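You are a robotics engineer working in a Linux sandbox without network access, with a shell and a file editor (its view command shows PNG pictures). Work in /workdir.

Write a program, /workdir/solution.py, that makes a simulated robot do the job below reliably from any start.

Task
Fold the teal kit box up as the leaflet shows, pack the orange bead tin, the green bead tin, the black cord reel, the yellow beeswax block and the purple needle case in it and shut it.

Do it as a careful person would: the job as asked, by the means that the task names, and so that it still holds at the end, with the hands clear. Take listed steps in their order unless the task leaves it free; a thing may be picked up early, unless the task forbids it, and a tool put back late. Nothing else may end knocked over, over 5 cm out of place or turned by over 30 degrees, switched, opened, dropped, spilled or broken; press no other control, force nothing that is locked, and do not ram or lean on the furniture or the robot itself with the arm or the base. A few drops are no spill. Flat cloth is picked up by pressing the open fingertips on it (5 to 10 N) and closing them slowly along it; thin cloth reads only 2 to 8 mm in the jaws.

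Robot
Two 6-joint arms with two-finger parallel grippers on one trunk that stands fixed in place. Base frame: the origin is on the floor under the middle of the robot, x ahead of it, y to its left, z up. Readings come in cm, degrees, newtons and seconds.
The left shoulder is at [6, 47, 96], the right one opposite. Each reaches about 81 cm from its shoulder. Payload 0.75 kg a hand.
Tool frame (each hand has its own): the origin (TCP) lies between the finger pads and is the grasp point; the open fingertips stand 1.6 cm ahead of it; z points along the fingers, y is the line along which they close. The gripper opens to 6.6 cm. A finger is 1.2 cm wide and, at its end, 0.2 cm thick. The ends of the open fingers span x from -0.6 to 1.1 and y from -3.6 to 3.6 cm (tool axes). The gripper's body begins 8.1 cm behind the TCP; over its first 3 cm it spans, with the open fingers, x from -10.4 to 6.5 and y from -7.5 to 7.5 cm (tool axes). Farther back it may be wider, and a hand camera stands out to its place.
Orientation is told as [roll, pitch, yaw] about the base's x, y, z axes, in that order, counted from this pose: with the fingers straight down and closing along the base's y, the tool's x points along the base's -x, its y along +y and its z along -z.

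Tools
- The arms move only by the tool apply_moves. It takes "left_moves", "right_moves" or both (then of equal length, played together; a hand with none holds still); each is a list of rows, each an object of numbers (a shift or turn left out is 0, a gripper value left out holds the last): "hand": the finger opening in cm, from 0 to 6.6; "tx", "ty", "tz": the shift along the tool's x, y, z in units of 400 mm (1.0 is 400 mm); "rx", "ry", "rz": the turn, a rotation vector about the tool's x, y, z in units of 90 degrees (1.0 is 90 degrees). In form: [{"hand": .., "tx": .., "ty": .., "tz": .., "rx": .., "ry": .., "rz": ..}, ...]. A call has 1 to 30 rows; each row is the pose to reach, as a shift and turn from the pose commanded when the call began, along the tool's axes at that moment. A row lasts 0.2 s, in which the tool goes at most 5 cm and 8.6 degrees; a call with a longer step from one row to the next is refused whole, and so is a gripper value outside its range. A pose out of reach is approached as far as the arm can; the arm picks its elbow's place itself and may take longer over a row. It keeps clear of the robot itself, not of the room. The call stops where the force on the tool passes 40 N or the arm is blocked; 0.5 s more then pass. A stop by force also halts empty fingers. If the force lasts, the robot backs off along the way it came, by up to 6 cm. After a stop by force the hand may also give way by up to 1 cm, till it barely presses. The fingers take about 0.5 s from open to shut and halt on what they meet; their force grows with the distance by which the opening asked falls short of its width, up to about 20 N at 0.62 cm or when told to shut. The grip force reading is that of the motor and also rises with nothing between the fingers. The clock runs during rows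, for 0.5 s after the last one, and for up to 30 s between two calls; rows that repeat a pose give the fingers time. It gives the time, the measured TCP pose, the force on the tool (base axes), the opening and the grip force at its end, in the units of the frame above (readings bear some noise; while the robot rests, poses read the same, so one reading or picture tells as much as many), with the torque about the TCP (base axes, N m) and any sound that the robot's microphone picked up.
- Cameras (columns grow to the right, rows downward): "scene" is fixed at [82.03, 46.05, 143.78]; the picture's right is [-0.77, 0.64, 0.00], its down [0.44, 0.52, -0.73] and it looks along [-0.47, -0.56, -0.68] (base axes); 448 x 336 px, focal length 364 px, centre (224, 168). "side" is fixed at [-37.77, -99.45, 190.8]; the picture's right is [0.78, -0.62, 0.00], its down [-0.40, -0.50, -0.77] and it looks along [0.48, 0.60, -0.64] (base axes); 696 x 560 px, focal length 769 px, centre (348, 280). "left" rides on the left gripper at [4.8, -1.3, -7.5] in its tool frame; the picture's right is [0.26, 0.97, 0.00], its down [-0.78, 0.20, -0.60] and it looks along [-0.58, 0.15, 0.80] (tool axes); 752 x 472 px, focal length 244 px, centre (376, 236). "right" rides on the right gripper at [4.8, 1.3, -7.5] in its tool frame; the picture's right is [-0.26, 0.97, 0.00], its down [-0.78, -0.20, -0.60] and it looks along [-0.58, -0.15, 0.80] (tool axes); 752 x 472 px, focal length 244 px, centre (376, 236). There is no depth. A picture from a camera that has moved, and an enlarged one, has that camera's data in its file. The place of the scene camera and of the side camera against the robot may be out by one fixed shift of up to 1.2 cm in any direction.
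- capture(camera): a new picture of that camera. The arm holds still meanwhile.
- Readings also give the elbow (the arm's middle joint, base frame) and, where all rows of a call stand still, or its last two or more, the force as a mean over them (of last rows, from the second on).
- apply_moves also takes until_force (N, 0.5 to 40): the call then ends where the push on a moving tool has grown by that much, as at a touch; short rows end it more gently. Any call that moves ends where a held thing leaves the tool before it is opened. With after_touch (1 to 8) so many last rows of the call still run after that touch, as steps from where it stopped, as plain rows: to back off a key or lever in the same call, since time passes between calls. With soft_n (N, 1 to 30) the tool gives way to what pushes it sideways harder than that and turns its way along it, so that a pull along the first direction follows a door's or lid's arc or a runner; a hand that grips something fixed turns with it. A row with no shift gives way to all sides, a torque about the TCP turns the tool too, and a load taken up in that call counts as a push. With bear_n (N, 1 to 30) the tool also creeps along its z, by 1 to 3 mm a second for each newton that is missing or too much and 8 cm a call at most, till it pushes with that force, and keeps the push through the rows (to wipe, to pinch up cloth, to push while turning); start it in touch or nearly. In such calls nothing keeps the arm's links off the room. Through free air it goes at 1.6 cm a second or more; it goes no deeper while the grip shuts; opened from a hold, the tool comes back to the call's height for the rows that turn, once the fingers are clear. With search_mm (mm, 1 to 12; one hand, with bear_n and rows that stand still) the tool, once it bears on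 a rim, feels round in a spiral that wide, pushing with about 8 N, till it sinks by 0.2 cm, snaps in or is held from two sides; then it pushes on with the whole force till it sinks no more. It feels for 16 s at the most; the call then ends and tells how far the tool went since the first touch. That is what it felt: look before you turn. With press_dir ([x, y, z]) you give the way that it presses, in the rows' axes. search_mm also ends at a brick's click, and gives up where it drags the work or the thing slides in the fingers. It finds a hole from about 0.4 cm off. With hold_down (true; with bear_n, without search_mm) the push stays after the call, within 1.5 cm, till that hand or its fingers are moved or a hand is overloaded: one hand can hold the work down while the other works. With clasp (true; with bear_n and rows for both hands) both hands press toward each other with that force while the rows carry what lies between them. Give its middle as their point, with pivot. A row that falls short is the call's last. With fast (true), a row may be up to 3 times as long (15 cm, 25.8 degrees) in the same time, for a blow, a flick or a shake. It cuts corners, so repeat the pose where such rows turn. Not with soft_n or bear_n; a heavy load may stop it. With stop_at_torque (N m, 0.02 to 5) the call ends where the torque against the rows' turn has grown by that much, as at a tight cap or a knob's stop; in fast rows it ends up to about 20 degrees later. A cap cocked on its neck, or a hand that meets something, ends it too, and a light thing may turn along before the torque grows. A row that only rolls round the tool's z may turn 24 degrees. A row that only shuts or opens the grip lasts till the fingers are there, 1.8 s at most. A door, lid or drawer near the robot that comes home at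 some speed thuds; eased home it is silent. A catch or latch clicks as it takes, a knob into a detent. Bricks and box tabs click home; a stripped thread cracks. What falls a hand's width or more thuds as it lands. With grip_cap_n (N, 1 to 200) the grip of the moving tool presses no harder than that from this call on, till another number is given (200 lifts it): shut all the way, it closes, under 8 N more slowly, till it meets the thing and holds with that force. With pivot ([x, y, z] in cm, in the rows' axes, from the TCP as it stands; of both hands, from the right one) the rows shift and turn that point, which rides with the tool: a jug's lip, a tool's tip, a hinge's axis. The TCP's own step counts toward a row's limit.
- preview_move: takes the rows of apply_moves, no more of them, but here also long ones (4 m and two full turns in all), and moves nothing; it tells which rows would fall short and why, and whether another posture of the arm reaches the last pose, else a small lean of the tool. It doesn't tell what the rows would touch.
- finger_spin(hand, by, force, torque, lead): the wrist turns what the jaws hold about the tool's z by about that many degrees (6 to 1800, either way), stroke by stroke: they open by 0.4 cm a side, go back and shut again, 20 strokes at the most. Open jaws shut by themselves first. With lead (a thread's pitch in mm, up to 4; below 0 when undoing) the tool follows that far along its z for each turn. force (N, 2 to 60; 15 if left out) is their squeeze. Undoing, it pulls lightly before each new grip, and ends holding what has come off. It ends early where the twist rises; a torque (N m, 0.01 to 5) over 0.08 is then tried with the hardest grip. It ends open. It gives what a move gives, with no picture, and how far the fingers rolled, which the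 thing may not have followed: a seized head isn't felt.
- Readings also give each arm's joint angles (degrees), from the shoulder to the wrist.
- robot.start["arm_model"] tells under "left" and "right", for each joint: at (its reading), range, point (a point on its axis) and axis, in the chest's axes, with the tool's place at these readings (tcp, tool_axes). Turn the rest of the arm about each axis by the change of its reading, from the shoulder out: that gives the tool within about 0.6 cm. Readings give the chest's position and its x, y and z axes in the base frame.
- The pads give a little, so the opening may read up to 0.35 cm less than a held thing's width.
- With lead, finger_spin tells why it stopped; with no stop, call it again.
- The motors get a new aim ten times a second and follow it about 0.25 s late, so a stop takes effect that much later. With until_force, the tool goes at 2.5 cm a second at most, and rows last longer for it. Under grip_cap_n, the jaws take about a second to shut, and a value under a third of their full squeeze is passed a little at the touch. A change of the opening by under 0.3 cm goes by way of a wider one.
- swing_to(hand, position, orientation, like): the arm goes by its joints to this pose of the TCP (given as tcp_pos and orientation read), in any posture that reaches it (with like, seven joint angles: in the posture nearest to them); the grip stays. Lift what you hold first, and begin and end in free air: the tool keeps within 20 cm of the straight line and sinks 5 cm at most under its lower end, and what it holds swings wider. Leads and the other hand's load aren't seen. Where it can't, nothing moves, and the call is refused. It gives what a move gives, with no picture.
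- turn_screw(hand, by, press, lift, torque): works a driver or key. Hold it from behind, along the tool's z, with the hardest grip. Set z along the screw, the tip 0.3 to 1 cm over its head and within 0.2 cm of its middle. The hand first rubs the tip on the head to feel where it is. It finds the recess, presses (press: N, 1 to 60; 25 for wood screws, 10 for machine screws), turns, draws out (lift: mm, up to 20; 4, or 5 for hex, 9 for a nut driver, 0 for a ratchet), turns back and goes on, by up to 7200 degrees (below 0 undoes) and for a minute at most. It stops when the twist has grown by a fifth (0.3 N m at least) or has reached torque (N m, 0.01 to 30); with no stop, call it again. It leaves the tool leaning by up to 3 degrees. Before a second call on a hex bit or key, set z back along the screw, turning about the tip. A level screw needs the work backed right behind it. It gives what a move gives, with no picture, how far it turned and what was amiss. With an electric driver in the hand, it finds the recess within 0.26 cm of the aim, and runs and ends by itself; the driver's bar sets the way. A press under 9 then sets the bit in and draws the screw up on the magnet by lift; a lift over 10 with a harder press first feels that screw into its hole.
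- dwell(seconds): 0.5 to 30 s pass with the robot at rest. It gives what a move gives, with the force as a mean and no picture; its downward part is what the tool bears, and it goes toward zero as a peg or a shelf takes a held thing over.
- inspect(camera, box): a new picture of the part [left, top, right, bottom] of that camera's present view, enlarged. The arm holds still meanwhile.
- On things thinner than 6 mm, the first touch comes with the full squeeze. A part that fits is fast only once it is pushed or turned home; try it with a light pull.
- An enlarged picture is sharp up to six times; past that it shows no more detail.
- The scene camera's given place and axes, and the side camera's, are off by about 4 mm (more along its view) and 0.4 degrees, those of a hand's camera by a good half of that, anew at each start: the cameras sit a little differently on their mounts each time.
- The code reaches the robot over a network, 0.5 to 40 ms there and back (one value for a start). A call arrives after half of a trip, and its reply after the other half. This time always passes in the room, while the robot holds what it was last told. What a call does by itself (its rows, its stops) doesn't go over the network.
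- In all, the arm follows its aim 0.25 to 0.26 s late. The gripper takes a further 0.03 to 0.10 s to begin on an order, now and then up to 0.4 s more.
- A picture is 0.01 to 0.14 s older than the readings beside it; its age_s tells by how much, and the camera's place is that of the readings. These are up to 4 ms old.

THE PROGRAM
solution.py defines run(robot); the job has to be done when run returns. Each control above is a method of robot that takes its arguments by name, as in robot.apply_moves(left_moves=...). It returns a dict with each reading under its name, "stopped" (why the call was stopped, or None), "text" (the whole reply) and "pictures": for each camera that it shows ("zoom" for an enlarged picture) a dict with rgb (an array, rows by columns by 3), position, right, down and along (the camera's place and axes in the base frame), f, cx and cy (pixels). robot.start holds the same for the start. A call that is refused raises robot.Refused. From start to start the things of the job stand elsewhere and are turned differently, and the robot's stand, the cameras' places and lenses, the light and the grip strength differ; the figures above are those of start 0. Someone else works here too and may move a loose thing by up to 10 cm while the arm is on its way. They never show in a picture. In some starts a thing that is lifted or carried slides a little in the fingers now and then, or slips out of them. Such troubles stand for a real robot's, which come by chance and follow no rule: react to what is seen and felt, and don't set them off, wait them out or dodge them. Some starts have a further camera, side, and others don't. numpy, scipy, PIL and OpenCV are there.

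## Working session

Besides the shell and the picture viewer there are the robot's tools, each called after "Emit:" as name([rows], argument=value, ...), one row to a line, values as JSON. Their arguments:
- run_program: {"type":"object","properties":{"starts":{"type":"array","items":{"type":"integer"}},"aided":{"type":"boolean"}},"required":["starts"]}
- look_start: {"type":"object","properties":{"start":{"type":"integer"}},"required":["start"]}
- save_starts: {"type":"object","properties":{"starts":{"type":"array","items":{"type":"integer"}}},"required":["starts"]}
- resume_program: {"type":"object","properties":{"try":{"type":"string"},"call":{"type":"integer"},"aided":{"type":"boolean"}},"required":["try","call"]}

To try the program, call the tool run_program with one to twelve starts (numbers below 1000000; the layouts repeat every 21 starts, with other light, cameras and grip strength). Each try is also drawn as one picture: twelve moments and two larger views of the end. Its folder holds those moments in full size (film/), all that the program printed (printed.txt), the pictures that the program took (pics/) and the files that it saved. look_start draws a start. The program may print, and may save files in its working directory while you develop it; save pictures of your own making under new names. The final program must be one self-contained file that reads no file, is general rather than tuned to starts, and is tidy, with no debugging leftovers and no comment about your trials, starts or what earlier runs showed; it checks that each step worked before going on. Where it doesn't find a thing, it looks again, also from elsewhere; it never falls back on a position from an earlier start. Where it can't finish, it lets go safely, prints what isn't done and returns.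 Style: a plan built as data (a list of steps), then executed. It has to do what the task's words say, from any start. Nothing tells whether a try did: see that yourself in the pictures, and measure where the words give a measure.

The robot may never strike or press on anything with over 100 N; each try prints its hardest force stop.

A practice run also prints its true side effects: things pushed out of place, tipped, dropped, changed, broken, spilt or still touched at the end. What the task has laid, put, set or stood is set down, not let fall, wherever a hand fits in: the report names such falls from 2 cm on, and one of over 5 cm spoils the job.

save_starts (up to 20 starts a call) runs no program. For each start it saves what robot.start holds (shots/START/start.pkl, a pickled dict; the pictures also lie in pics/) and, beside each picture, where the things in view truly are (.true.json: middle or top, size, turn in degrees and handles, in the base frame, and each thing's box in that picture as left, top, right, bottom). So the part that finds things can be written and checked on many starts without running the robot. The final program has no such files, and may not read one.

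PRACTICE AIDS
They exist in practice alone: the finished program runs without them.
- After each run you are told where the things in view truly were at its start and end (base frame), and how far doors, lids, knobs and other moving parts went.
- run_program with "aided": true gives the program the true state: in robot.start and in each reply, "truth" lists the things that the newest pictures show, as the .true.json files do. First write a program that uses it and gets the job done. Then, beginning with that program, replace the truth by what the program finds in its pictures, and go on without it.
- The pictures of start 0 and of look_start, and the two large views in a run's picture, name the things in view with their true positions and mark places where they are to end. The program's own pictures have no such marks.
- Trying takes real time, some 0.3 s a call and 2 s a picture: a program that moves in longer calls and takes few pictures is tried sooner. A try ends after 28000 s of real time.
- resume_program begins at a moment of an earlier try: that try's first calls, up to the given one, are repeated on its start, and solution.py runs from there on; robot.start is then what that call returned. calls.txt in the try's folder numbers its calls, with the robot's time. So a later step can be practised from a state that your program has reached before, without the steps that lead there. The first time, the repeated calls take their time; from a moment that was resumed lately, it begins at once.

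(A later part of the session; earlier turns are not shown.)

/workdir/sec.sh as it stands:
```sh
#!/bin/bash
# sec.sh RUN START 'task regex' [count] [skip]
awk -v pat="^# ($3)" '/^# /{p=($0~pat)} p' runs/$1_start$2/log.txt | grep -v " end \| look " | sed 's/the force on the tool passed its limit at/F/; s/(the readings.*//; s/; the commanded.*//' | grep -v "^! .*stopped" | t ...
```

```bash
cd /workdir; ./sec.sh 088 9 'inner wall' 75 | grep -v "carry\|aside\|measured"
```

```text
# inner wall call 277 t=559
  277 route [44.0,10.0,150.0] 0.80 14.63 1 w6.57 g0 F-4/0 | FW-0 WT26 IW-0 @39.5,15.1,131 t0
  295 route [44.0,10.0,150.0] 0.80 5.75 1 w6.57 g0 F-4/4 | FW-0 WT26 IW-0 @39.5,15.1,131 t0
  312 hold [-0.23,-0.14,-0.34] 31.30 w3.51 g0 F31/0 | FW0 WT26 IW-0 @43.7,10.8,151 t0
  314 under [[8.45,0.62],[8.8,0.29]] w0.48 g0 F-4/31 | FW-0 WT26 IW0 @43.8,10.8,151 t0
  315 lifted [[5.21,5.21],[5.51,4.87]] w0.45 g0 F-7/31 | FW25 WT45 IW6 @43.8,10.8,151 t0
  316 upright [[-2.09,6.96],[0.53,3.57]] w4.29 g2 F3/30 | FW86 WT45 IW7 @43.8,10.8,151 t0
  317 roll 163.35 3 [[-2.92,5.49],[0.49,2.89]] w4.29 g1 F7/30 | FW93 WT53 IW19 @43.8,10.8,151 t0
  318 roll 175.85 3 [[-2.95,4.93],[0.7,2.63]] w4.32 g2 F9/30 | FW92 WT46 IW42 @43.8,10.8,151 t0
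  319 roll 179.68 6 [[-2.93,4.76],[0.83,2.64]] w4.32 g2 F15/29 | FW92 WT45 IW46 @43.8,10.8,151 t0
  320 roll 183.01 9 [[-2.89,4.62],[0.64,2.69]] w4.02 g4 F20/30 | FW92 WT44 IW51 @43.8,10.8,151 t0
  321 roll 187.26 12 [[-2.83,4.45],[0.72,2.56]] w4.02 g4 F23/29 | FW92 WT42 IW58 @43.8,10.8,151 t0
  322 roll 220.11 12 [[-3.19,2.44],[0.39,0.75]] w3.96 g3 F14/32 | FW90 WT56 IW75 @43.8,10.8,151 t0
  STOP stopped in row 4 (left hand): the held thing left the tool
  STOP stopped in row 2 (left hand): the held thing left the tool
  328 roll 251.55 12 [[-1.83,0.62],[0.56,0.02]] w2.46 g3 F3/15 | FW89 WT49 IW109 @44.0,11.0,150 t0
  330 narrow [[-1.93,0.3],[0.55,0.11]] w2.49 g5 F-0/17 | FW88 WT48 IW107 @44.0,10.9,150 t0
  331 squeeze [[-0.43,0.37],[0.41,0.39]] w0.84 g30 F-2/18 | FW91 WT58 IW121 @44.1,10.7,149 t1
  332 ease [[-0.63,0.66],[0.36,0.61]] w0.99 g8 F-10/20 | FW91 WT59 IW120 @44.2,10.6,149 t2
  333 rock [[-0.52,0.27],[0.41,0.32]] w0.93 g6 F4/18 | FW91 WT60 IW119 @44.2,10.6,149 t0
  334 ease [[-0.61,0.44],[0.31,0.39]] w0.93 g7 F-10/20 | FW91 WT60 IW119 @44.2,10.5,149 t1
  335 rock [[-0.52,0.28],[0.41,0.33]] w0.93 g6 F3/18 | FW91 WT60 IW119 @44.2,10.5,149 t0
  336 ease [[-0.62,0.51],[0.3,0.47]] w0.93 g7 F-11/20 | FW91 WT60 IW119 @44.2,10.5,149 t1
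  337 rock [[-0.54,0.33],[0.39,0.38]] w0.93 g6 F4/18 | FW91 WT60 IW119 @44.2,10.5,149 t0
  338 ease [[-0.65,0.54],[0.28,0.5]] w0.93 g7 F-10/21 | FW91 WT60 IW119 @44.2,10.5,149 t1
  339 rock [[-0.58,0.38],[0.34,0.43]] w0.93 g6 F4/19 | FW91 WT60 IW119 @44.2,10.5,149 t0
  340 ease [[-0.68,0.59],[0.25,0.54]] w0.93 g7 F-10/20 | FW91 WT60 IW119 @44.2,10.5,149 t1
  341 rock [[-0.59,0.4],[0.34,0.45]] w0.93 g6 F5/18 | FW91 WT60 IW119 @44.2,10.5,149 t0
  342 ease [[-0.68,0.48],[0.25,0.43]] w0.93 g7 F-10/19 | FW91 WT60 IW119 @44.2,10.5,149 t0
  343 rock [[-0.59,0.39],[0.34,0.44]] w0.93 g6 F4/19 | FW91 WT60 IW119 @44.2,10.5,149 t0
  344 ease [[-0.68,0.6],[0.25,0.55]] w0.93 g7 F-11/20 | FW91 WT60 IW119 @44.2,10.5,148 t1
  345 rock [[-0.59,0.43],[0.34,0.48]] w0.93 g6 F4/19 | FW91 WT60 IW119 @44.2,10.5,149 t0
  346 ease [[-0.68,0.53],[0.25,0.48]] w0.93 g7 F-11/20 | FW91 WT60 IW119 @44.2,10.5,148 t0
  347 rock [[-0.6,0.45],[0.33,0.49]] w0.93 g6 F4/19 | FW91 WT60 IW119 @44.2,10.5,149 t0
  348 ease [[-0.67,0.65],[0.25,0.6]] w0.93 g7 F-11/21 | FW91 WT60 IW119 @44.2,10.4,148 t1
  349 rock [[-0.61,0.49],[0.32,0.54]] w0.93 g6 F5/19 | FW91 WT60 IW119 @44.2,10.4,149 t0
  350 ease [[-0.7,0.56],[0.23,0.51]] w0.93 g6 F-10/20 | FW91 WT60 IW119 @44.2,10.4,148 t0
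  351 rock [[-0.61,0.47],[0.32,0.52]] w0.93 g6 F5/19 | FW91 WT60 IW119 @44.2,10.4,148 t0
  352 ease [[-0.7,0.57],[0.23,0.52]] w0.93 g7 F-9/21 | FW91 WT60 IW119 @44.2,10.4,148 t0
  353 rock [[-0.6,0.48],[0.33,0.53]] w0.93 g6 F6/19 | FW91 WT60 IW119 @44.2,10.4,148 t0
  354 ease [[-0.72,0.64],[0.21,0.59]] w0.93 g7 F-11/21 | FW91 WT60 IW119 @44.2,10.4,148 t0
  355 rock [[-0.63,0.5],[0.3,0.54]] w0.93 g6 F4/19 | FW91 WT60 IW119 @44.2,10.4,148 t0
= est FW50 WT38 IW59 LS82 LF76 LB86 RS84 RF76 RB85 @44.0,10.0,148
= tru FW51 WT27 IW69 LS82 LF81 LB86 RS84 RF82 RB85 @44.1,10.3,148 t0
# inner wall call 363 t=693
  363 route [44.0,10.0,150.0] 0.80 0.00 1 w6.60 g0 F-3/2 | FW51 WT27 IW69 @44.1,10.3,148 t0
  380 hold [-0.32,-0.15,-0.33] 31.80 w3.48 g0 F32/1 | FW50 WT27 IW69 @44.0,10.6,151 t0
  382 under [[-2.06,7.67],[1.99,2.46]] w6.60 g0 F-4/30 | FW53 WT27 IW69 @44.0,10.6,151 t0
  383 lifted [[-3.04,7.84],[1.01,2.63]] w6.60 g1 F-5/31 | FW72 WT27 IW69 @44.0,10.7,151 t0
  384 upright [[-3.78,7.98],[0.29,2.78]] w6.60 g1 F-5/32 | FW88 WT27 IW69 @44.0,10.7,151 t0
  385 roll 185.50 3 [[-3.11,4.49],[0.2,2.01]] w4.14 g2 F-1/30 | FW91 WT28 IW74 @44.0,10.7,151 t0
  STOP stopped in row 5 (left hand): the held thing left the tool
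  389 roll 210.61 3 [[-3.04,3.22],[0.96,1.3]] w4.44 g32 F-3/33 | FW80 WT20 IW94 @44.3,11.2,151 t0
  390 roll 224.04 3 [[-2.8,2.48],[0.95,1.3]] w3.93 g30 F-0/33 | FW82 WT17 IW106 @44.3,11.2,151 t0
  391 roll 229.18 6 [[-2.64,2.21],[0.99,1.3]] w3.75 g31 F1/32 | FW83 WT17 IW109 @44.3,11.2,151 t0
  STOP stopped in row 2 (left hand): the held thing left the tool
  396 narrow [[-1.65,0.79],[0.98,0.58]] w2.64 g3 F4/32 | FW88 WT43 IW110 @44.4,11.2,151 t0
  397 squeeze [[0.14,0.53],[0.95,0.54]] w0.81 g33 F0/33 | FW91 WT58 IW121 @44.4,11.3,151 t0
  398 ease [[0.06,0.57],[0.95,0.54]] w0.90 g9 F-10/31 | FW91 WT59 IW120 @44.4,11.3,151 t0
  399 rock [[0.15,0.49],[1.05,0.54]] w0.90 g9 F10/31 | FW91 WT60 IW119 @44.4,11.3,151 t0
  400 ease [[0.1,0.53],[1.0,0.49]] w0.90 g9 F-7/31 | FW91 WT60 IW119 @44.4,11.3,151 t0
  401 rock [[0.18,0.44],[1.08,0.49]] w0.90 g9 F7/30 | FW91 WT60 IW119 @44.5,11.3,151 t0
  402 ease [[0.14,0.49],[1.04,0.46]] w0.90 g9 F-9/32 | FW91 WT60 IW119 @44.5,11.3,151 t0
  403 rock [[0.21,0.39],[1.11,0.44]] w0.90 g9 F8/30 | FW91 WT60 IW119 @44.5,11.3,151 t0
  404 ease [[0.14,0.43],[1.04,0.4]] w0.90 g9 F-10/30 | FW91 WT60 IW119 @44.5,11.3,151 t0
  405 rock [[0.24,0.39],[1.14,0.44]] w0.90 g9 F6/29 | FW91 WT60 IW119 @44.5,11.3,151 t0
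  406 ease [[0.16,0.44],[1.06,0.41]] w0.90 g10 F-11/31 | FW91 WT60 IW119 @44.5,11.3,151 t0
  407 rock [[0.27,0.38],[1.17,0.43]] w0.90 g9 F7/30 | FW91 WT60 IW119 @44.5,11.3,151 t0
  408 ease [[0.19,0.45],[1.09,0.42]] w0.90 g9 F-10/30 | FW91 WT60 IW119 @44.5,11.3,151 t0
  409 rock [[0.29,0.35],[1.15,0.4]] w0.87 g9 F6/29 | FW91 WT60 IW119 @44.5,11.4,151 t0
```

```bash
cd /workdir; ./sec.sh 088 4 'inner wall' 110 | grep -v "carry\|aside\|measured" | cut -c1-130
```

```text
# inner wall call 255 t=483
  255 route [40.0,16.0,140.0] 1.67 72.20 1 w6.57 g0 F-5/0 | FW-0 WT32 IW0 @45.7,29.2,-41 t0
  STOP stopped in row 9 (left hand): the held thing left the tool
! inner wall: the yellow beeswax block isn't in the hand
= est FW-2 WT26 IW7 LS85 LF78 LB84 RS82 RF78 RB88 @45.9,29.4,-40
= tru WT32 LS84 LF76 LB84 RS81 RF76 RB88 @45.7,29.2,-41 t0
# inner wall call 300 t=554
  300 route [40.0,14.0,140.0] 1.91 39.03 1 w6.59 g0 F1/1 | FW-0 WT32 IW0 @45.7,29.2,-41 t0
  322 route [34.0,6.0,-180.0] 2.59 32.00 1 w6.59 g0 F-3/-0 | FW-0 WT32 IW0 @45.7,29.2,-41 t0
  340 hold [-0.27,-0.25,-0.17] 32.70 w3.50 g0 F33/2 | FW0 WT32 IW0 @33.6,5.6,180 t0
  342 under [[7.79,0.32],[8.09,0.05]] w0.40 g0 F5/32 | FW-0 WT32 IW1 @33.6,5.7,180 t0
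  343 lifted [[4.75,5.42],[4.99,5.15]] w0.36 g0 F-5/32 | FW21 WT56 IW6 @33.7,5.7,180 t0
  344 upright [[-2.53,7.67],[-0.15,4.47]] w3.99 g0 F24/31 | FW64 WT105 IW1 @33.7,5.7,180 t0
  345 roll 144.77 3 [[-3.49,6.9],[-0.31,4.39]] w4.05 g0 F27/31 | FW66 WT104 IW1 @33.7,5.7,180 t0
  346 roll 143.87 6 [[-3.51,6.99],[-0.39,4.41]] w4.05 g0 F25/33 | FW67 WT104 IW1 @33.7,5.7,180 t0
  347 roll 142.59 9 [[-3.43,7.03],[-0.38,4.44]] w4.01 g0 F29/32 | FW67 WT104 IW1 @33.7,5.7,180 t0
  348 roll 141.85 12 [[-3.38,7.05],[-0.39,4.44]] w3.97 g0 F32/33 | FW67 WT104 IW1 @33.7,5.7,180 t0
  349 roll 141.71 15 [[-3.36,7.04],[-0.41,4.44]] w3.93 g0 F37/33 | FW67 WT104 IW1 @33.7,5.7,180 t0
  STOP stopped in row 2 (left hand): F 40 N 
= est FW35 WT42 IW24 BW-3 LID4 FL-1 LS68 LF76 LB87 RS72 RF76 RB91 RW-4 @34.1,2.2,-181
= tru FW36 WT60 IW2 LS67 LF76 LB85 RS71 RF76 RB88 @33.7,2.1,179 t0
# inner wall call 363 t=646
  371 hold [-0.1,-0.17,-0.18] 30.90 w3.48 g0 F31/2 | FW36 WT60 IW2 @33.7,2.2,179 t0
  373 under [[1.82,4.88],[2.08,4.63]] w0.36 g0 F5/32 | FW45 WT82 IW3 @33.7,2.2,179 t0
  374 lifted [[0.82,5.55],[1.04,5.27]] w0.36 g0 F5/32 | FW51 WT83 IW3 @33.7,2.2,179 t0
  STOP stopped in row 8 (left hand): F 48 N 
= est FW27 WT54 IW10 BW-4 LID4 FL-2 LS68 LF78 LB88 LW-1 RS71 RF77 RB92 RW-2 @34.2,-0.3,178
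= tru FW28 WT61 IW1 LS67 LF78 LB85 RS71 RF78 RB88 @33.8,-0.7,178 t0
# inner wall call 386 t=683
  394 hold [-0.23,-0.32,-0.19] 32.90 w3.50 g0 F33/3 | FW28 WT61 IW1 @33.8,-0.6,178 t0
  396 under [[2.87,4.46],[3.12,4.23]] w0.34 g0 F4/34 | FW35 WT74 IW2 @33.8,-0.6,178 t0
  397 lifted [[1.23,5.68],[1.44,5.41]] w0.34 g0 F4/34 | FW46 WT77 IW2 @33.8,-0.6,178 t0
  STOP stopped in row 8 (left hand): F 43 N 
= est FW29 WT67 IW-4 BW-6 LID4 FL-1 LS68 LF79 LB88 LW-1 RS73 RF78 RB92 RW-2 @34.2,-3.6,-183
= tru FW29 WT62 IW2 BW-2 LS67 LF79 LB85 RS71 RF78 RB88 @33.8,-4.0,177 t0
# inner wall call 407 t=716
  415 hold [-0.33,-0.34,-0.17] 34.90 w3.48 g0 F35/1 | FW29 WT62 IW2 @33.8,-4.0,177 t0
  417 under [[2.68,4.66],[2.99,4.38]] w0.42 g0 F4/35 | FW36 WT73 IW2 @33.8,-3.9,177 t0
  418 lifted [[1.07,5.71],[1.33,5.39]] w0.42 g0 F4/34 | FW45 WT78 IW2 @33.8,-3.9,177 t0
  STOP stopped in row 9 (left hand): F 40 N 
  heard thud
  heard thud
= est FW29 WT67 IW-4 BW-6 LID4 FL-1 LS68 LF79 LB88 LW-1 RS73 RF78 RB92 RW-2 @34.2,-3.6,-183
= tru FW30 WT64 IW2 BW-1 LID-1 LS76 LF80 LB85 RS74 RF80 RB88 @31.0,-50.2,175 t170
TROUBLE the box can't be made out
```

```bash
cd /workdir; awk '/^class WallTop/,/^class Ear/' dev/src_087/d_tasks.py; awk '/^class FrontTask|^class RaiseFront/,/^class BackTask/' dev/src_087/d_tasks.py; for s in 9 0 4 2 1 3; do tail -1 runs/087_start$s/printed.txt | grep -o "WT.*" | cut -c1-90; done
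```

```text
class WallTop(Fold):
    """Works both creases of the narrow strip between the front wall and the inner wall.

    The tabs only find their slots if the two give about equally. Pressing on the edge bends
    the nearer crease; a pinch that bears down and drags outward bends the farther one.
    """
    tries = 12

    def __init__(self):
        super().__init__('wall top', (0, -10.7), (0, -1), 4.8, 136, 57)
        self.outcome, self.PINCHED = {'wall top': 38, 'inner wall': 32}, self.peak

    def attempt(self, job, flip):
        section, angle = Section(job.box, self.at, self.out, flip), self.angle(job.box)
        if angle < 19:
            self.crack(job, section, angle)
            return {'wall top': 10 + angle, 'inner wall': 0}
        if angle < 32:
            return {'wall top': sprung_back(self.press_over(job, section, angle, 96) - 18), 'inner wall': 0}
        self.turn_over(job, section, angle, press=15, drag=2.5)
        self.least, self.dwell = self.least - 2, 15
        return self.outcome


class Ear(Task):
class FrontTask(SteadiedTask):
    CREASE, SLANT, PRESS = (0, -6.4), -35, 13
    CHAIN = ('front wall', 'wall top', 'inner wall')
    LEAN, PUSH_AT = -52, 3.4

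    @staticmethod
    def spot(wall, top, inner, at):
        """The spot on the inner wall's outer face at a distance from its crease."""
        return along_card((4.3, wall), (0.65, top), (at, inner))

    def left_course(self, section):
        return [section.outer(spot, self.LEAN, WIDE) for spot in ((9.5, 5.5), (3.2, 1.1), (0, self.PUSH_AT))]

    def push_upright(self, job, section):
        """With the inner wall between the open fingers, the outer one pushes the front wall upright."""
        arm, wall, fingers = job.left, job.box['front wall'], heading(90 + self.LEAN)
        under = along_card((4.3, wall)) - fingers * 0.9 if wall < 38 else along_card((self.PUSH_AT, wall))
        ways = [section.outer(under + shift, self.LEAN, WIDE) for shift in ((1.2, 0) + 6 * fingers, (1.2, 0), (0, 0))]
        job.travel(arm, ways[0], alone=False)
        arm.move(*ways, step=1.2)
        job.note('under', section.tips(arm))
        arm.move(*[section.outer(along_card((self.PUSH_AT, angle)), self.LEAN, WIDE).pushing(-section.out * (angle - 30) / 15)
                   for angle in np.linspace(max(wall, 38) + 5, 90, 9)], hold=2)
        job.note('upright', section.tips(arm))
        return ways


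class RaiseFront(FrontTask):
    """Lifts the front wall by the inner wall, which stands up from its edge, and then pushes it upright."""
    name, outcome, tries, HOLD_AT = 'front wall', {'front wall': 48}, 6, (0, 3.2, CARD)

    def done(self, job):
        return job.box['front wall'] > 38

    def pinch(self, section, wall, top, total, at=2.4, grip=0):
        return section.outer(self.spot(wall, top, total - wall - top, at), total - 90, 0.3).opened(grip)

    def left_course(self, section):
        return super().left_course(section) + [self.pinch(section, 0, 50, 65), self.pinch(section, 60, 40, 106)]

    def work(self, job, section):
        arm, (wall, top, inner) = job.left, (job.box[name] for name in self.CHAIN)
        if wall > 17:
            ways = self.push_upright(job, section)
            arm.wait(15)
            return arm.move(ways[1].shifted(UP), ways[0].shifted(UP * 2))
        total = wall + top + inner
        job.travel(arm, self.pinch(section, wall, top, total, 8).shifted(UP), alone=False)
        arm.move(*[self.pinch(section, wall, top, total, at, 3.5) for at in (6, 2.4)], hold=1)
        arm.move(self.pinch(section, wall, top, total), hold=2, grip_cap_n=200)
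        job.note('grip', section.tips(arm))
        for poses in (((wall, total, 0), (25, 106, 3)), ((25, 106, 3), (62, 106, 5))):
            arm.move(*[self.pinch(section, w, top, t).pushing(-section.out * push) for w, t, push in densify(poses, (5, 6, 9))], hold=2)
            job.note('lifted', section.tips(arm))
        arm.move(*[self.pinch(section, w, top, t) for w, t in np.linspace((62, 106), (30, 30 + top + inner), 6)])
        arm.move(self.pinch(section, 30, top, 30 + top + inner, grip=4.5), hold=1)
        arm.rise(13)
        return {'front wall': 27}


class RollOver(FrontTask):
    """While the outer finger keeps the front wall upright, the inner one rolls the inner wall over the ears.

    A squeeze then snaps the tabs into their slots.
    """
    name, outcome, tries, HOLD_AT = 'inner wall', LOCKED, 5, (0, 4.5, CARD)
    HINGE, PRESS_AT = np.array([-0.45, 4.75]), 3.0

    def done(self, job):
        return job.box['front wall'] > UPRIGHT

    def left_course(self, section):
        return super().left_course(section) + [section.outer((0, height), 0, 3) for height in (1.5, 10)]

    def astride(self, section, direction, press):
        inner = self.HINGE + self.PRESS_AT * heading(direction)
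        outer = np.array([0.05, np.interp(direction, [160, 195, 235], [3.3, 2.2, 1.7])])
        return section.inner(inner, min(-8, bearing(outer - inner)), norm(outer - inner), press)

    def work(self, job, section):
        arm, press = job.left, 3
        self.push_upright(job, section)
        arm.move(self.astride(section, 160, 1).pushing(-section.out * 3), step=0.6, angle=4, hold=1)
        for _ in range(14):
            direction = bearing(section.tips(arm)[0] - self.HINGE) % 360
            job.note('roll', direction, press, section.tips(arm))
            if direction > 225:
                break
            arm.move(self.astride(section, direction + 13, press), step=0.5, angle=4, hold=1)
            press = min(20, press + 3 * (bearing(section.tips(arm)[0] - self.HINGE) % 360 < direction + 8))
        return self.lock(job, section)

    def lock(self, job, section):
        """Rocks the squeezing hand: that lifts tabs that jam on the base, and presses down those that stand too high."""
        arm = job.left
        arm.heard.clear()

        def clicks():
            return ' '.join(arm.heard).count('click')

        def squeezing(height, tilt, press, pull=0):
            way = section.outer((0.05, height), tilt, max(0.8, arm.width - 0.4)).opened(0)
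            return way.pushing(section.out * pull - UP * press)

        if arm.width > 2.2:
            arm.move(section.outer((0.05, 1.3), -7, 1.9, 2), hold=1, grip_cap_n=200)
            job.note('narrow', section.tips(arm))
        arm.move(squeezing(1.3, -4, 2), hold=3, grip_cap_n=200)
        job.note('squeeze', section.tips(arm))
        for count in range(6):
            if clicks() > 1:
                break
            height = section.tips(arm)[1, 1]
            if arm.width > 1.15:
                arm.move(squeezing(height, -19, 5, 4 + 2 * count), angle=4, hold=3)
                job.note('lift', section.tips(arm))
                arm.move(squeezing(height, 0, 2, 4 + 2 * count), angle=4, hold=2)
            else:
                height = np.interp(count, [0, 3], [2.2, 3.4])
                arm.move(section.outer((0.05, height), -4, 1.5), hold=1)
                arm.move(squeezing(height, -12, 4), hold=2)
                arm.move(squeezing(height, 10, 12 + 2 * count), angle=4, hold=2)
            job.note('rock', section.tips(arm))
        arm.move(section.middle((-0.45, section.tips(arm)[1, 1] + 0.3), 0, 4), hold=1)
        arm.rise(12)
        return self.outcome if clicks() else dict(zip(self.CHAIN, (52, 50, 50)))


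class BackTask(SteadiedTask):
WT7 WT22 WT24 WT22 WT42 WT32 FW30 FW51 IW63 IW74 IW68 IW66 IW63 FAIL ! LW11 LW63 LW86 RW39
WT4 WT12 WT22 WT43 WT51 FW33 FW56 IW87 IW97 IW96 ! LW31 LW68 LW85 RW36 RW68 RW83 FL36 FL55
WT5 WT19 ! WT17 WT45 FW31 FW51 IW57 IW57 IW64 IW64 IW58 FAIL ! LW7 LW66 ! LW88 RW58 RW84 F
WT1 WT15 WT26 WT42 WT45 FW35 FW55 IW96 ! LW9 LW66 LW86 ! RW-2 RW54 RW68 RW82 ! FL3 ! FL7 F
WT9 WT18 WT25 WT22 WT28 WT41 WT52 FW33 FW52 IW79 IW96 ! LW31 LW68 LW84 RW34 RW68 RW85 FL33
WT5 WT10 WT22 WT29 WT35 FW27 FW52 IW61 IW61 IW62 IW61 IW62 FAIL ! LW5 ! LW7 ! LW-18 LW71 L
```

View /workdir/runs/088_start4/film.png

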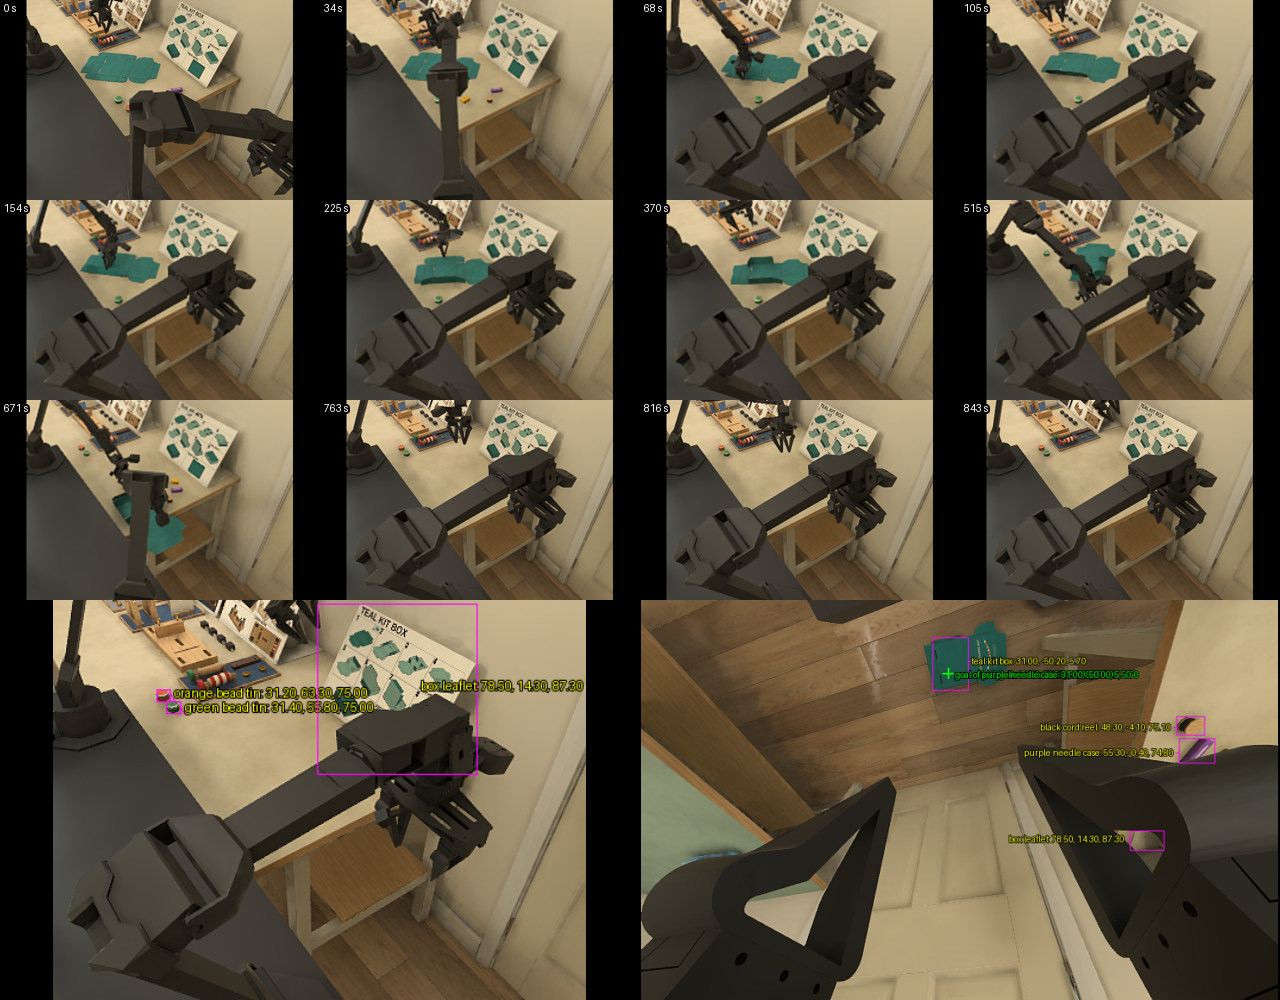

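```bash
cd /workdir; for s in 9 4 3 0 2 1; do echo "== $s"; ./sec.sh 087 $s 'wall top' 200 | grep "turned\|stroke" | sed 's/.*| //' | cut -c1-18 | tr '\n' ';'; echo; ./sec.sh 087 $s 'inner wall' 200 | awk '/^# /{n++} n<=1' | grep -v "carry\|aside\|measured\|route\|hold\|under\|STOP\|^#" | sed 's/^ *[0-9]* //; s/@.*//; s/\[\[.*\]\]//; s/ [0-9.]* [0-9]* *w/ w/' | cut -c1-60 | paste -sd';' | sed 's/  */ /g; s/ | / /g'; done
```

```text
== 9
FW-0 WT27 IW5 LS82;FW-0 WT49 IW20 LS8;FW-0 WT80 IW18 LS8;FW-0 WT35 IW103 LS;
upright w6.60 g1 F-4/24 FW84 WT36 IW39 LS76 LF91 RS74 RF94;roll w4.11 g1 F0/22 FW93 WT32 IW46 LS78 LF101 RS74 RF104 ;roll w4.17 g2 F8/22 FW92 WT32 IW61 LS80 LF100 RS74 RF103 ;roll w4.20 g2 F14/23 FW92 WT31 IW66 LS80 LF99 RS74 RF102 ;roll w3.90 g4 F18/22 FW92 WT29 IW72 LS81 LF98 RS74 RF102 ;roll w3.81 g2 F5/22 FW87 WT53 IW78 LS81 LF89 RS84 RF89 ;roll w2.34 g4 F-5/14 FW88 WT67 IW92 LS87 LF89 RS87 RF89 ;narrow w1.95 g3 F-2/12 FW88 WT69 IW96 LS88 LF89 RS88 RF89 ;squeeze w0.87 g32 F-1/11 FW90 WT71 IW109 LS88 LF90 RS88 RF;rock w0.96 g33 F17/12 FW91 WT68 IW112 LS88 LF90 RS88 RF90 ;rock w0.99 g33 F10/11 FW91 WT65 IW115 LS88 LF90 RS88 RF90 ;rock w0.96 g33 F16/11 FW91 WT64 IW116 LS88 LF90 RS88 RF90 ;rock w0.93 g34 F20/10 FW91 WT61 IW119 LS88 LF90 RS88 RF90 ;rock w0.93 g33 F18/10 FW91 WT62 IW118 LS88 LF90 RS88 RF90 ;rock w0.93 g33 F25/10 FW91 WT61 IW118 LS88 LF90 RS88 RF90 ;= est FW51 WT44 IW63 LS82 LF79 LB85 RS80 RF78 RB85 ;= tru FW52 WT34 IW71 LS82 LF81 LB85 RS80 RF79 RB85 
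== 4
FW-0 WT64 IW11 LS8;FW-5 WT15 IW128 LS;
upright w6.59 g0 F-6/24 FW86 WT30 IW50 LS77 LF93 RS78 RF88;roll w4.12 g1 F-4/23 FW89 WT29 IW50 LS77 LF92 RS78 RF92 ;roll w4.14 g2 F7/23 FW87 WT26 IW73 LS77 LF89 RS78 RF89 ;roll w3.90 g1 F12/24 FW91 WT22 IW85 LS77 LF93 RS80 RF93 ;roll w3.51 g4 F12/23 FW90 WT24 IW91 LS77 LF92 RS81 RF92 ;roll w3.50 g3 F14/24 FW91 WT27 IW94 LS77 LF93 RS82 RF93 ;roll w3.00 g8 F19/23 FW88 WT32 IW102 LS77 LF89 RS83 RF89 ;roll w2.49 g9 F16/24 FW89 WT39 IW106 LS77 LF89 RS84 RF89 ;narrow w2.01 g6 F12/24 FW89 WT48 IW109 LS77 LF90 RS86 RF90;squeeze w0.84 g33 F11/24 FW91 WT59 IW121 LS77 LF90 RS87 RF;rock w0.99 g33 F18/21 FW91 WT61 IW119 LS77 LF90 RS88 RF90 ;rock w0.99 g33 F18/21 FW91 WT61 IW119 LS77 LF90 RS88 RF90 ;rock w0.95 g33 F22/22 FW91 WT60 IW119 LS77 LF90 RS88 RF90 ;rock w0.93 g33 F23/21 FW91 WT60 IW119 LS77 LF90 RS88 RF90 ;rock w0.91 g30 F31/21 FW91 WT60 IW119 LS77 LF90 RS88 RF90 ;rock w0.91 g30 F34/20 FW91 WT60 IW119 LS77 LF90 RS88 RF90 ;= est FW50 WT48 IW57 BW-4 LID6 FL-4 LS83 LF80 LB84 RS88 RF77;= tru FW52 WT34 IW70 LS82 LF81 LB84 RS87 RF85 RB88 
== 3
FW-0 WT66 IW11 LS8;FW-3 WT24 IW122 LS;
upright w6.60 g0 F-4/25 FW87 WT28 IW48 LS77 LF90 RS76 RF94;roll w4.11 g1 F-2/24 FW92 WT26 IW54 LS78 LF98 RS76 RF99 ;roll w4.20 g2 F9/24 FW92 WT22 IW72 LS78 LF96 RS76 RF98 ;roll w4.22 g2 F12/24 FW92 WT21 IW78 LS79 LF96 RS76 RF97 ;roll w3.74 g1 F4/27 FW87 WT36 IW86 LS82 LF89 RS76 RF89 ;roll w3.04 g2 F9/24 FW88 WT39 IW99 LS84 LF89 RS76 RF89 ;narrow w2.18 g8 F10/24 FW89 WT48 IW108 LS86 LF89 RS76 RF89;squeeze w0.86 g20 F8/24 FW91 WT59 IW120 LS88 LF90 RS76 RF9;rock w1.01 g20 F18/23 FW91 WT61 IW118 LS88 LF90 RS76 RF90 ;rock w1.03 g20 F13/21 FW91 WT61 IW118 LS88 LF90 RS88 RF90 ;rock w0.99 g20 F18/20 FW91 WT61 IW119 LS88 LF90 RS88 RF90 ;rock w1.01 g20 F17/19 FW91 WT61 IW119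 LS88 LF90 RS88 RF90 ;rock w1.01 g21 F17/19 FW91 WT60 IW119 LS88 LF90 RS88 RF90 ;rock w0.99 g20 F24/18 FW91 WT60 IW119 LS88 LF90 RS88 RF90 ;= est FW50 WT46 IW61 LS82 LF80 LB84 RS80 RF81 RB84 ;= tru FW52 WT34 IW71 LS82 LF81 LB83 RS79 RF79 RB84 
== 0
FW-0 WT89 IW14 LS8;FW-0 WT129 IW12 LS;
upright w6.61 g1 F-4/24 FW87 WT57 IW5 LS80 LF95 RS78 RF99 ;roll w4.09 g0 F-2/23 FW92 WT63 IW9 LS83 LF104 RS78 RF107 ;roll w4.13 g0 F-1/24 FW89 WT94 IW10 LS83 LF90 RS90 RF92 ;roll w3.39 g2 F5/23 FW91 WT99 IW26 LS83 LF90 RS90 RF90 ;roll w2.52 g2 F5/23 FW91 WT99 IW49 LS83 LF90 RS90 RF90 ;narrow w2.20 g8 F10/24 FW90 WT98 IW57 LS83 LF90 RS90 RF90 ;squeeze w2.13 g20 F11/24 FW90 WT98 IW57 LS83 LF90 RS90 RF9;lift w2.03 g17 F8/23 FW88 WT97 IW61 LS83 LF90 RS90 RF90 ;rock w1.99 g16 F15/22 FW88 WT97 IW62 LS83 LF90 RS90 RF90 ;lift w1.99 g16 F8/21 FW88 WT96 IW62 LS83 LF90 RS90 RF90 ;rock w1.93 g19 F14/21 FW88 WT96 IW63 LS83 LF90 RS90 RF90 ;lift w1.89 g18 F5/20 FW88 WT95 IW64 LS90 LF90 RS90 RF90 ;rock w1.82 g17 F13/20 FW88 WT95 IW64 LS90 LF90 RS90 RF90 ;lift w1.82 g17 F5/19 FW88 WT94 IW66 LS90 LF90 RS90 RF90 ;rock w1.78 g16 F13/20 FW88 WT94 IW66 LS90 LF90 RS90 RF90 ;lift w1.78 g17 F5/18 FW88 WT93 IW67 LS90 LF90 RS90 RF90 ;rock w1.75 g15 F12/19 FW88 WT93 IW67 LS90 LF90 RS90 RF90 ;lift w1.71 g15 F4/17 FW88 WT89 IW73 LS90 LF90 RS90 RF90 ;rock w1.68 g14 F12/17 FW88 WT88 IW73 LS90 LF90 RS90 RF90 ;= est FW52 WT37 IW87 LS89 LF81 LB85 RS83 RF79 RB87 ;= tru FW54 WT67 IW41 LS90 LF87 LB84 RS83 RF82 RB86 
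== 2
FW-0 WT84 IW9 LS75;FW-0 WT130 IW8 LS7;
upright w6.59 g1 F-4/24 FW90 WT56 IW-0 LS80 LF100 RS69 RF1;roll w4.12 g1 F-0/23 FW93 WT66 IW2 LS81 LF110 RS69 RF117 ;roll w4.12 g0 F1/23 FW91 WT88 IW6 LS90 LF107 RS69 RF113 ;roll w3.63 g4 F18/22 FW91 WT90 IW9 LS90 LF91 RS69 RF110 ;roll w3.65 g4 F25/22 FW91 WT89 IW11 LS90 LF90 RS69 RF110 ;roll w3.67 g4 F27/22 FW91 WT88 IW14 LS90 LF90 RS69 RF109 ;roll w3.70 g5 F32/23 FW91 WT87 IW17 LS90 LF90 RS69 RF108 ;roll w3.42 g14 F33/22 FW91 WT83 IW25 LS90 LF91 RS69 RF106 ;roll w3.09 g4 F0/12 FW88 WT98 IW51 LS90 LF90 RS90 RF90 ;narrow w2.39 g20 F-5/13 FW88 WT97 IW61 LS90 LF90 RS90 RF90;squeeze w2.35 g31 F-4/14 FW88 WT96 IW62 LS90 LF90 RS90 RF9;lift w1.62 g33 F0/12 FW89 WT72 IW99 LS90 LF90 RS90 RF90 ;rock w0.84 g25 F1/11 FW90 WT72 IW108 LS90 LF90 RS89 RF90 ;heard click, click;rock w0.97 g33 F26/13 FW91 WT91 IW90 LS90 LF90 RS89 RF90 ;= est FW90 WT83 IW96 BW1 LID2 FL-5 LS91 LF84 LB79 LW-6 RS88 ;= tru FW89 WT91 IW88 LS90 LF90 LB83 RS89 RF90 RB90 
== 1
FW-0 WT58 IW11 LS8;FW-0 WT30 IW0 LS82;FW-0 WT88 IW10 LS8;FW-0 WT121 IW17 LS;
upright w6.60 g0 F-4/25 FW84 WT54 IW7 LS76 LF95 RS76 RF94 ;roll w4.10 g0 F-1/23 FW93 WT62 IW10 LS76 LF109 RS81 RF108 ;roll w4.12 g0 F1/25 FW90 WT88 IW13 LS76 LF96 RS89 RF90 ;roll w3.48 g5 F4/25 FW90 WT98 IW26 LS76 LF91 RS90 RF90 ;roll w2.58 g3 F4/24 FW90 WT98 IW48 LS76 LF90 RS90 RF90 ;narrow w2.11 g12 F10/24 FW90 WT98 IW58 LS76 LF90 RS90 RF90;squeeze w2.06 g28 F12/24 FW89 WT98 IW59 LS76 LF90 RS90 RF9;lift w1.94 g24 F11/24 FW88 WT96 IW62 LS76 LF90 RS90 RF90 ;rock w1.97 g25 F15/23 FW88 WT96 IW63 LS76 LF90 RS90 RF90 ;lift w1.92 g23 F8/23 FW88 WT94 IW65 LS76 LF90 RS90 RF90 ;rock w1.90 g23 F13/23 FW88 WT94 IW66 LS76 LF90 RS90 RF90 ;lift w1.85 g21 F9/22 FW88 WT92 IW68 LS76 LF90 RS90 RF90 ;rock w1.79 g29 F14/22 FW88 WT92 IW68 LS76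 LF90 RS90 RF90 ;lift w1.44 g29 F11/22 FW89 WT71 IW100 LS76 LF90 RS90 RF90 ;rock w1.19 g28 F10/21 FW89 WT72 IW101 LS76 LF90 RS90 RF90 ;lift w1.45 g29 F8/19 FW90 WT70 IW108 LS76 LF90 RS90 RF90 ;rock w0.83 g29 F7/20 FW90 WT71 IW109 LS76 LF90 RS90 RF90 ;rock w1.04 g29 F37/19 FW91 WT69 IW106 LS76 LF91 RS90 RF90 ;= est FW53 WT38 IW79 LS84 LF78 LB86 RS86 RF77 RB86 ;= tru FW51 WT53 IW60 LS84 LF82 LB86 RS86 RF84 RB87 
```

```bash
cd /workdir; for f in $(grep -l "click" runs/0[6-8]*/log.txt); do echo "== $f"; grep -B2 -A1 -m1 "click" $f | sed 's/^ *[0-9]* //; s/@.*//; s/ L[SF].*//' | cut -c1-100; done 2>/dev/null | head -120
```

```text
== runs/086_start1/log.txt
squeeze [[-0.71,1.22],[0.36,1.11]] w1.07 g28 F-10/2 | FW90 WT70 IW108
square [[-0.82,0.97],[0.03,0.97]] w0.85 g22 F-0/1 | FW90 WT74 IW106
heard click, click
look 0 0.96 [0.45,2.0,4.66] w6.55 g0 F-4/3 | FW89 WT81 IW98
== runs/086_start2/log.txt
squeeze [[-0.89,1.5],[0.53,1.12]] w1.47 g33 F-8/21 | FW89 WT69 IW103
square [[-0.16,0.88],[0.68,0.89]] w0.84 g27 F10/20 | FW90 WT76 IW104
heard click, click
look 0 0.96 [0.46,2.0,3.24] w6.59 g0 F-4/2 | FW89 WT82 IW97
== runs/086_start4/log.txt
squeeze [[-0.84,1.2],[0.05,1.11]] w0.89 g26 F-8/22 | FW90 WT72 IW109
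square [[-0.71,1.08],[0.13,1.1]] w0.84 g25 F14/22 | FW90 WT79 IW102
heard click, click
look 0 0.92 [0.28,2.4,4.1] w6.59 g0 F-4/3 | FW89 WT81 IW98
== runs/086_start9/log.txt
squeeze [[-1.17,1.7],[0.19,1.33]] w1.41 g30 F-8/20 | FW89 WT71 IW102
square [[-0.56,1.27],[0.28,1.28]] w0.84 g28 F12/20 | FW90 WT72 IW108
heard click, click
look 0 0.93 [0.44,1.99,3.89] w6.60 g0 F-3/3 | FW89 WT82 IW98
== runs/087_start0/log.txt
rock [[-0.72,0.29],[0.68,0.29]] w1.40 g13 F2/13 | FW89 WT72 IW100
lift [[-0.99,0.56],[0.63,0.01]] w1.71 g19 F3/11 | FW90 WT71 IW108
heard click, click
rock [[-0.13,0.19],[0.75,0.19]] w0.88 g15 F2/12 | FW90 WT84 IW97
== runs/087_start1/log.txt
narrow [[-1.53,0.47],[0.27,0.26]] w1.82 g4 F-1/23 | FW89 WT78 IW90
squeeze [[-0.61,0.35],[0.24,0.29]] w0.86 g25 F-0/25 | FW90 WT72 IW109
heard click, click
rock [[-0.51,1.58],[0.49,1.76]] w1.01 g28 F18/23 | FW91 WT82 IW99
== runs/087_start2/log.txt
lift [[-1.16,0.32],[0.38,-0.18]] w1.62 g33 F0/12 | FW89 WT72 IW99
rock [[-0.26,-0.02],[0.58,-0.02]] w0.84 g25 F1/11 | FW90 WT72 IW108
heard click, click
rock [[-0.26,3.37],[0.7,3.54]] w0.97 g33 F26/13 | FW91 WT91 IW90
```

```bash
cd /workdir; for r in 085 086; do for d in runs/${r}_start*; do s=${d##*start}; echo "== $r $s $(tail -1 $d/printed.txt | grep -o 'WT.*' | cut -c1-70)"; ./sec.sh $r $s 'wall top' 200 | grep "turned\|stroke" | sed 's/^ *[0-9]* \(.\).*| FW-*[0-9]*/\1/; s/ L[SF].*//; s/@.*//' | tr '\n' ';'; ./sec.sh $r $s 'inner wall' 400 | grep "squeeze\|square\|click" | sed 's/^ *[0-9]* \(...\).* w/\1 w/; s/ L[SF].*//; s/@.*//; s/F[-0-9/]* | FW[0-9]*//' | paste -sd';'; done; done
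```

```text
== 085 0 WT6 WT17 WT40 FW25 FW48 IW56 IW-2 IW16 IW15 FAIL ! LW32 LW69 LW85 RW34
t WT20 IW112;squ w1.82 g14  WT42 IW123;squ w1.33 g19  WT51 IW123;squ w1.82 g20  WT47 IW120;squ w0.84 g18  WT58 IW121;squ w1.19 g20  WT57 IW120;squ w1.54 g20  WT51 IW120;squ w2.03 g20  WT46 IW119;squ w0.84 g20  WT59 IW121;squ w0.98 g18  WT54 IW122;squ w0.84 g16  WT59 IW120;squ w1.23 g20  WT57 IW119;squ w1.57 g20  WT51 IW120;squ w1.99 g20  WT46 IW119;squ w0.84 g19  WT59 IW120
== 085 1 WT7 ! WT15 WT38 FW28 FW48 IW56 IW1 IW15 IW0 FAIL ! LW27 LW68 LW84 ! RW
t WT36 IW96;squ w0.95 g25  WT54 IW123;squ w0.82 g22  WT58 IW121;squ w1.18 g28  WT55 IW121;squ w1.58 g29  WT50 IW120;squ w1.99 g29  WT45 IW120;squ w0.84 g26  WT58 IW121;squ w0.98 g26  WT58 IW121;squ w0.83 g21  WT59 IW121;squ w1.22 g29  WT55 IW121;squ w1.63 g29  WT50 IW120;squ w1.99 g29  WT47 IW119;squ w0.83 g27  WT59 IW121
== 085 2 

== 085 3 WT11 WT20 WT41 FW27 FW48 IW1 IW1 IW1 IW62 FAIL ! LW6 ! LW6 ! LW8 LW83 
t WT28 IW103;squ w1.67 g15  WT44 IW123;squ w1.32 g20  WT51 IW123;squ w1.83 g20  WT47 IW120;squ w0.86 g16  WT58 IW121;squ w1.19 g20  WT54 IW122;squ w1.52 g18  WT51 IW120;squ w1.91 g19  WT44 IW120;squ w0.84 g19  WT58 IW121;squ w0.99 g18  WT54 IW122;squ w0.84 g16  WT59 IW120;squ w1.19 g17  WT56 IW120;squ w1.52 g19  WT52 IW119;squ w1.91 g18  WT46 IW119;squ w0.84 g16  WT59 IW120
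== 085 4 WT9 WT23 WT45 ! FW-0 FAIL ! IW21 FAIL ! LW0 TROUBLE the box can't be m
t WT120 IW12;
== 085 9 WT10 WT23 WT33 FW25 FW47 IW60 IW12 IW64 IW61 FAIL LW10 LW82 LW86 RW58 
t WT53 IW78;squ w0.90 g33  WT58 IW122;squ w0.81 g31  WT59 IW120;squ w1.17 g30  WT56 IW120;squ w1.53 g31  WT50 IW121;squ w1.95 g33  WT47 IW119;squ w0.81 g29  WT57 IW122;squ w0.87 g29  WT57 IW122;squ w0.81 g26  WT58 IW121;squ w1.11 g32  WT56 IW120;squ w0.84 g33  WT58 IW121
== 086 0 WT3 WT16 WT27 WT42 WT53 FW31 FW54 IW29 IW64 IW80 IW81 FAIL LW37 LW68 L
t WT123 IW10;squ w1.82 g17  WT95 IW64;squ w1.78 g16  WT95 IW64;squ w1.75 g15  WT95 IW64;squ w1.68 g14  WT95 IW63;squ w1.93 g18  WT96 IW62;squ w1.85 g17  WT96 IW63;squ w1.85 g17  WT96 IW63;squ w1.78 g16  WT96 IW62;squ w1.89 g18  WT95 IW64;squ w1.85 g18  WT94 IW64;squ w1.82 g17  WT94 IW65;squ w1.71 g16  WT95 IW64;squ w1.89 g19  WT96 IW62;squ w1.85 g18  WT96 IW63;squ w1.82 g18  WT95 IW63;squ w1.75 g16  WT96 IW63
== 086 1 WT9 WT14 WT24 WT26 WT61 FW27 FW48 IW63 IW-4 IW103 IW-4 FAIL LW13 LW54 
squ w1.87 g23  WT96 IW62;squ w1.82 g22  WT96 IW62;squ w1.81 g21  WT96 IW62;squ w1.75 g28  WT96 IW62;squ w2.11 g28  WT95 IW63;squ w1.67 g28  WT81 IW85;squ w1.46 g22  WT73 IW99;squ w0.82 g29  WT71 IW109;squ w1.07 g28  WT70 IW108;squ w0.85 g22  WT74 IW106;  heard click, click;squ w0.90 g29  WT82 IW98;squ w0.82 g29  WT83 IW98
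== 086 2 WT-2 WT4 WT23 WT36 WT61 FW27 FW53 IW82 IW99 IW-4 IW-4 FAIL ! LW35 LW68
squ w1.99 g29  WT95 IW64;squ w1.95 g27  WT94 IW65;squ w1.93 g27  WT93 IW66;squ w1.55 g31  WT83 IW82;squ w1.89 g25  WT85 IW78;squ w1.36 g32  WT73 IW99;squ w1.47 g33  WT69 IW103;squ w0.84 g27  WT76 IW104;  heard click, click;squ w0.90 g33  WT85 IW96;squ w0.82 g33  WT86 IW95;squ w0.88 g33  WT88 IW93;squ w0.82 g33  WT88 IW92
== 086 3 WT13 WT19 WT30 WT59 FW27 FW53 IW65 IW70 IW71 IW71 FAIL LW6 LW8 LW51 LW
squ w2.00 g18  WT98 IW59;squ w1.96 g16  WT97 IW60;squ w1.91 g16  WT97 IW61;squ w1.94 g16  WT97 IW61;squ w1.96 g18  WT96 IW62;squ w1.89 g17  WT96 IW62;squ w1.87 g17  WT96 IW63;squ w1.78 g14  WT96 IW62;squ w2.11 g19  WT96 IW63;squ w2.07 g18  WT95 IW64;squ w2.02 g17  WT94 IW64;squ w2.02 g17  WT94 IW65;squ w2.09 g19  WT95 IW64;squ w2.02 g18  WT94 IW65;squ w1.98 g17  WT94 IW65;squ w1.98 g17  WT93 IW66
== 086 4 WT2 WT5 WT20 WT58 FW34 FW54 IW98 IW98 IW85 IW18 FAIL LW8 LW50 LW67 LW8
squ w1.90 g31  WT95 IW63;squ w1.84 g29  WT93 IW66;squ w1.58 g31  WT82 IW84;squ w1.41 g25  WT75 IW93;squ w1.48 g23  WT82 IW83;squ w1.31 g33  WT76 IW93;squ w1.27 g33  WT71 IW102;squ w0.82 g32  WT70 IW110;squ w0.89 g26  WT72 IW109;squ w0.84 g25  WT79 IW102;  heard click, click;squ w0.89 g33  WT83 IW98;squ w0.84 g33  WT83 IW98
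== 086 9 WT16 WT29 WT64 FW28 FW49 IW70 IW102 IW-4 IW-4 FAIL LW47 LW68 LW86 RW39
squ w1.95 g31  WT96 IW62;squ w1.89 g28  WT95 IW63;squ w1.86 g27  WT95 IW64;squ w1.80 g25  WT94 IW65;squ w2.07 g31  WT95 IW63;squ w1.50 g33  WT77 IW91;squ w1.41 g30  WT71 IW102;squ w0.84 g28  WT72 IW108;  heard click, click;squ w0.90 g32  WT83 IW97;squ w0.81 g33  WT84 IW97;squ w0.90 g33  WT86 IW94;squ w0.81 g33  WT87 IW94
```

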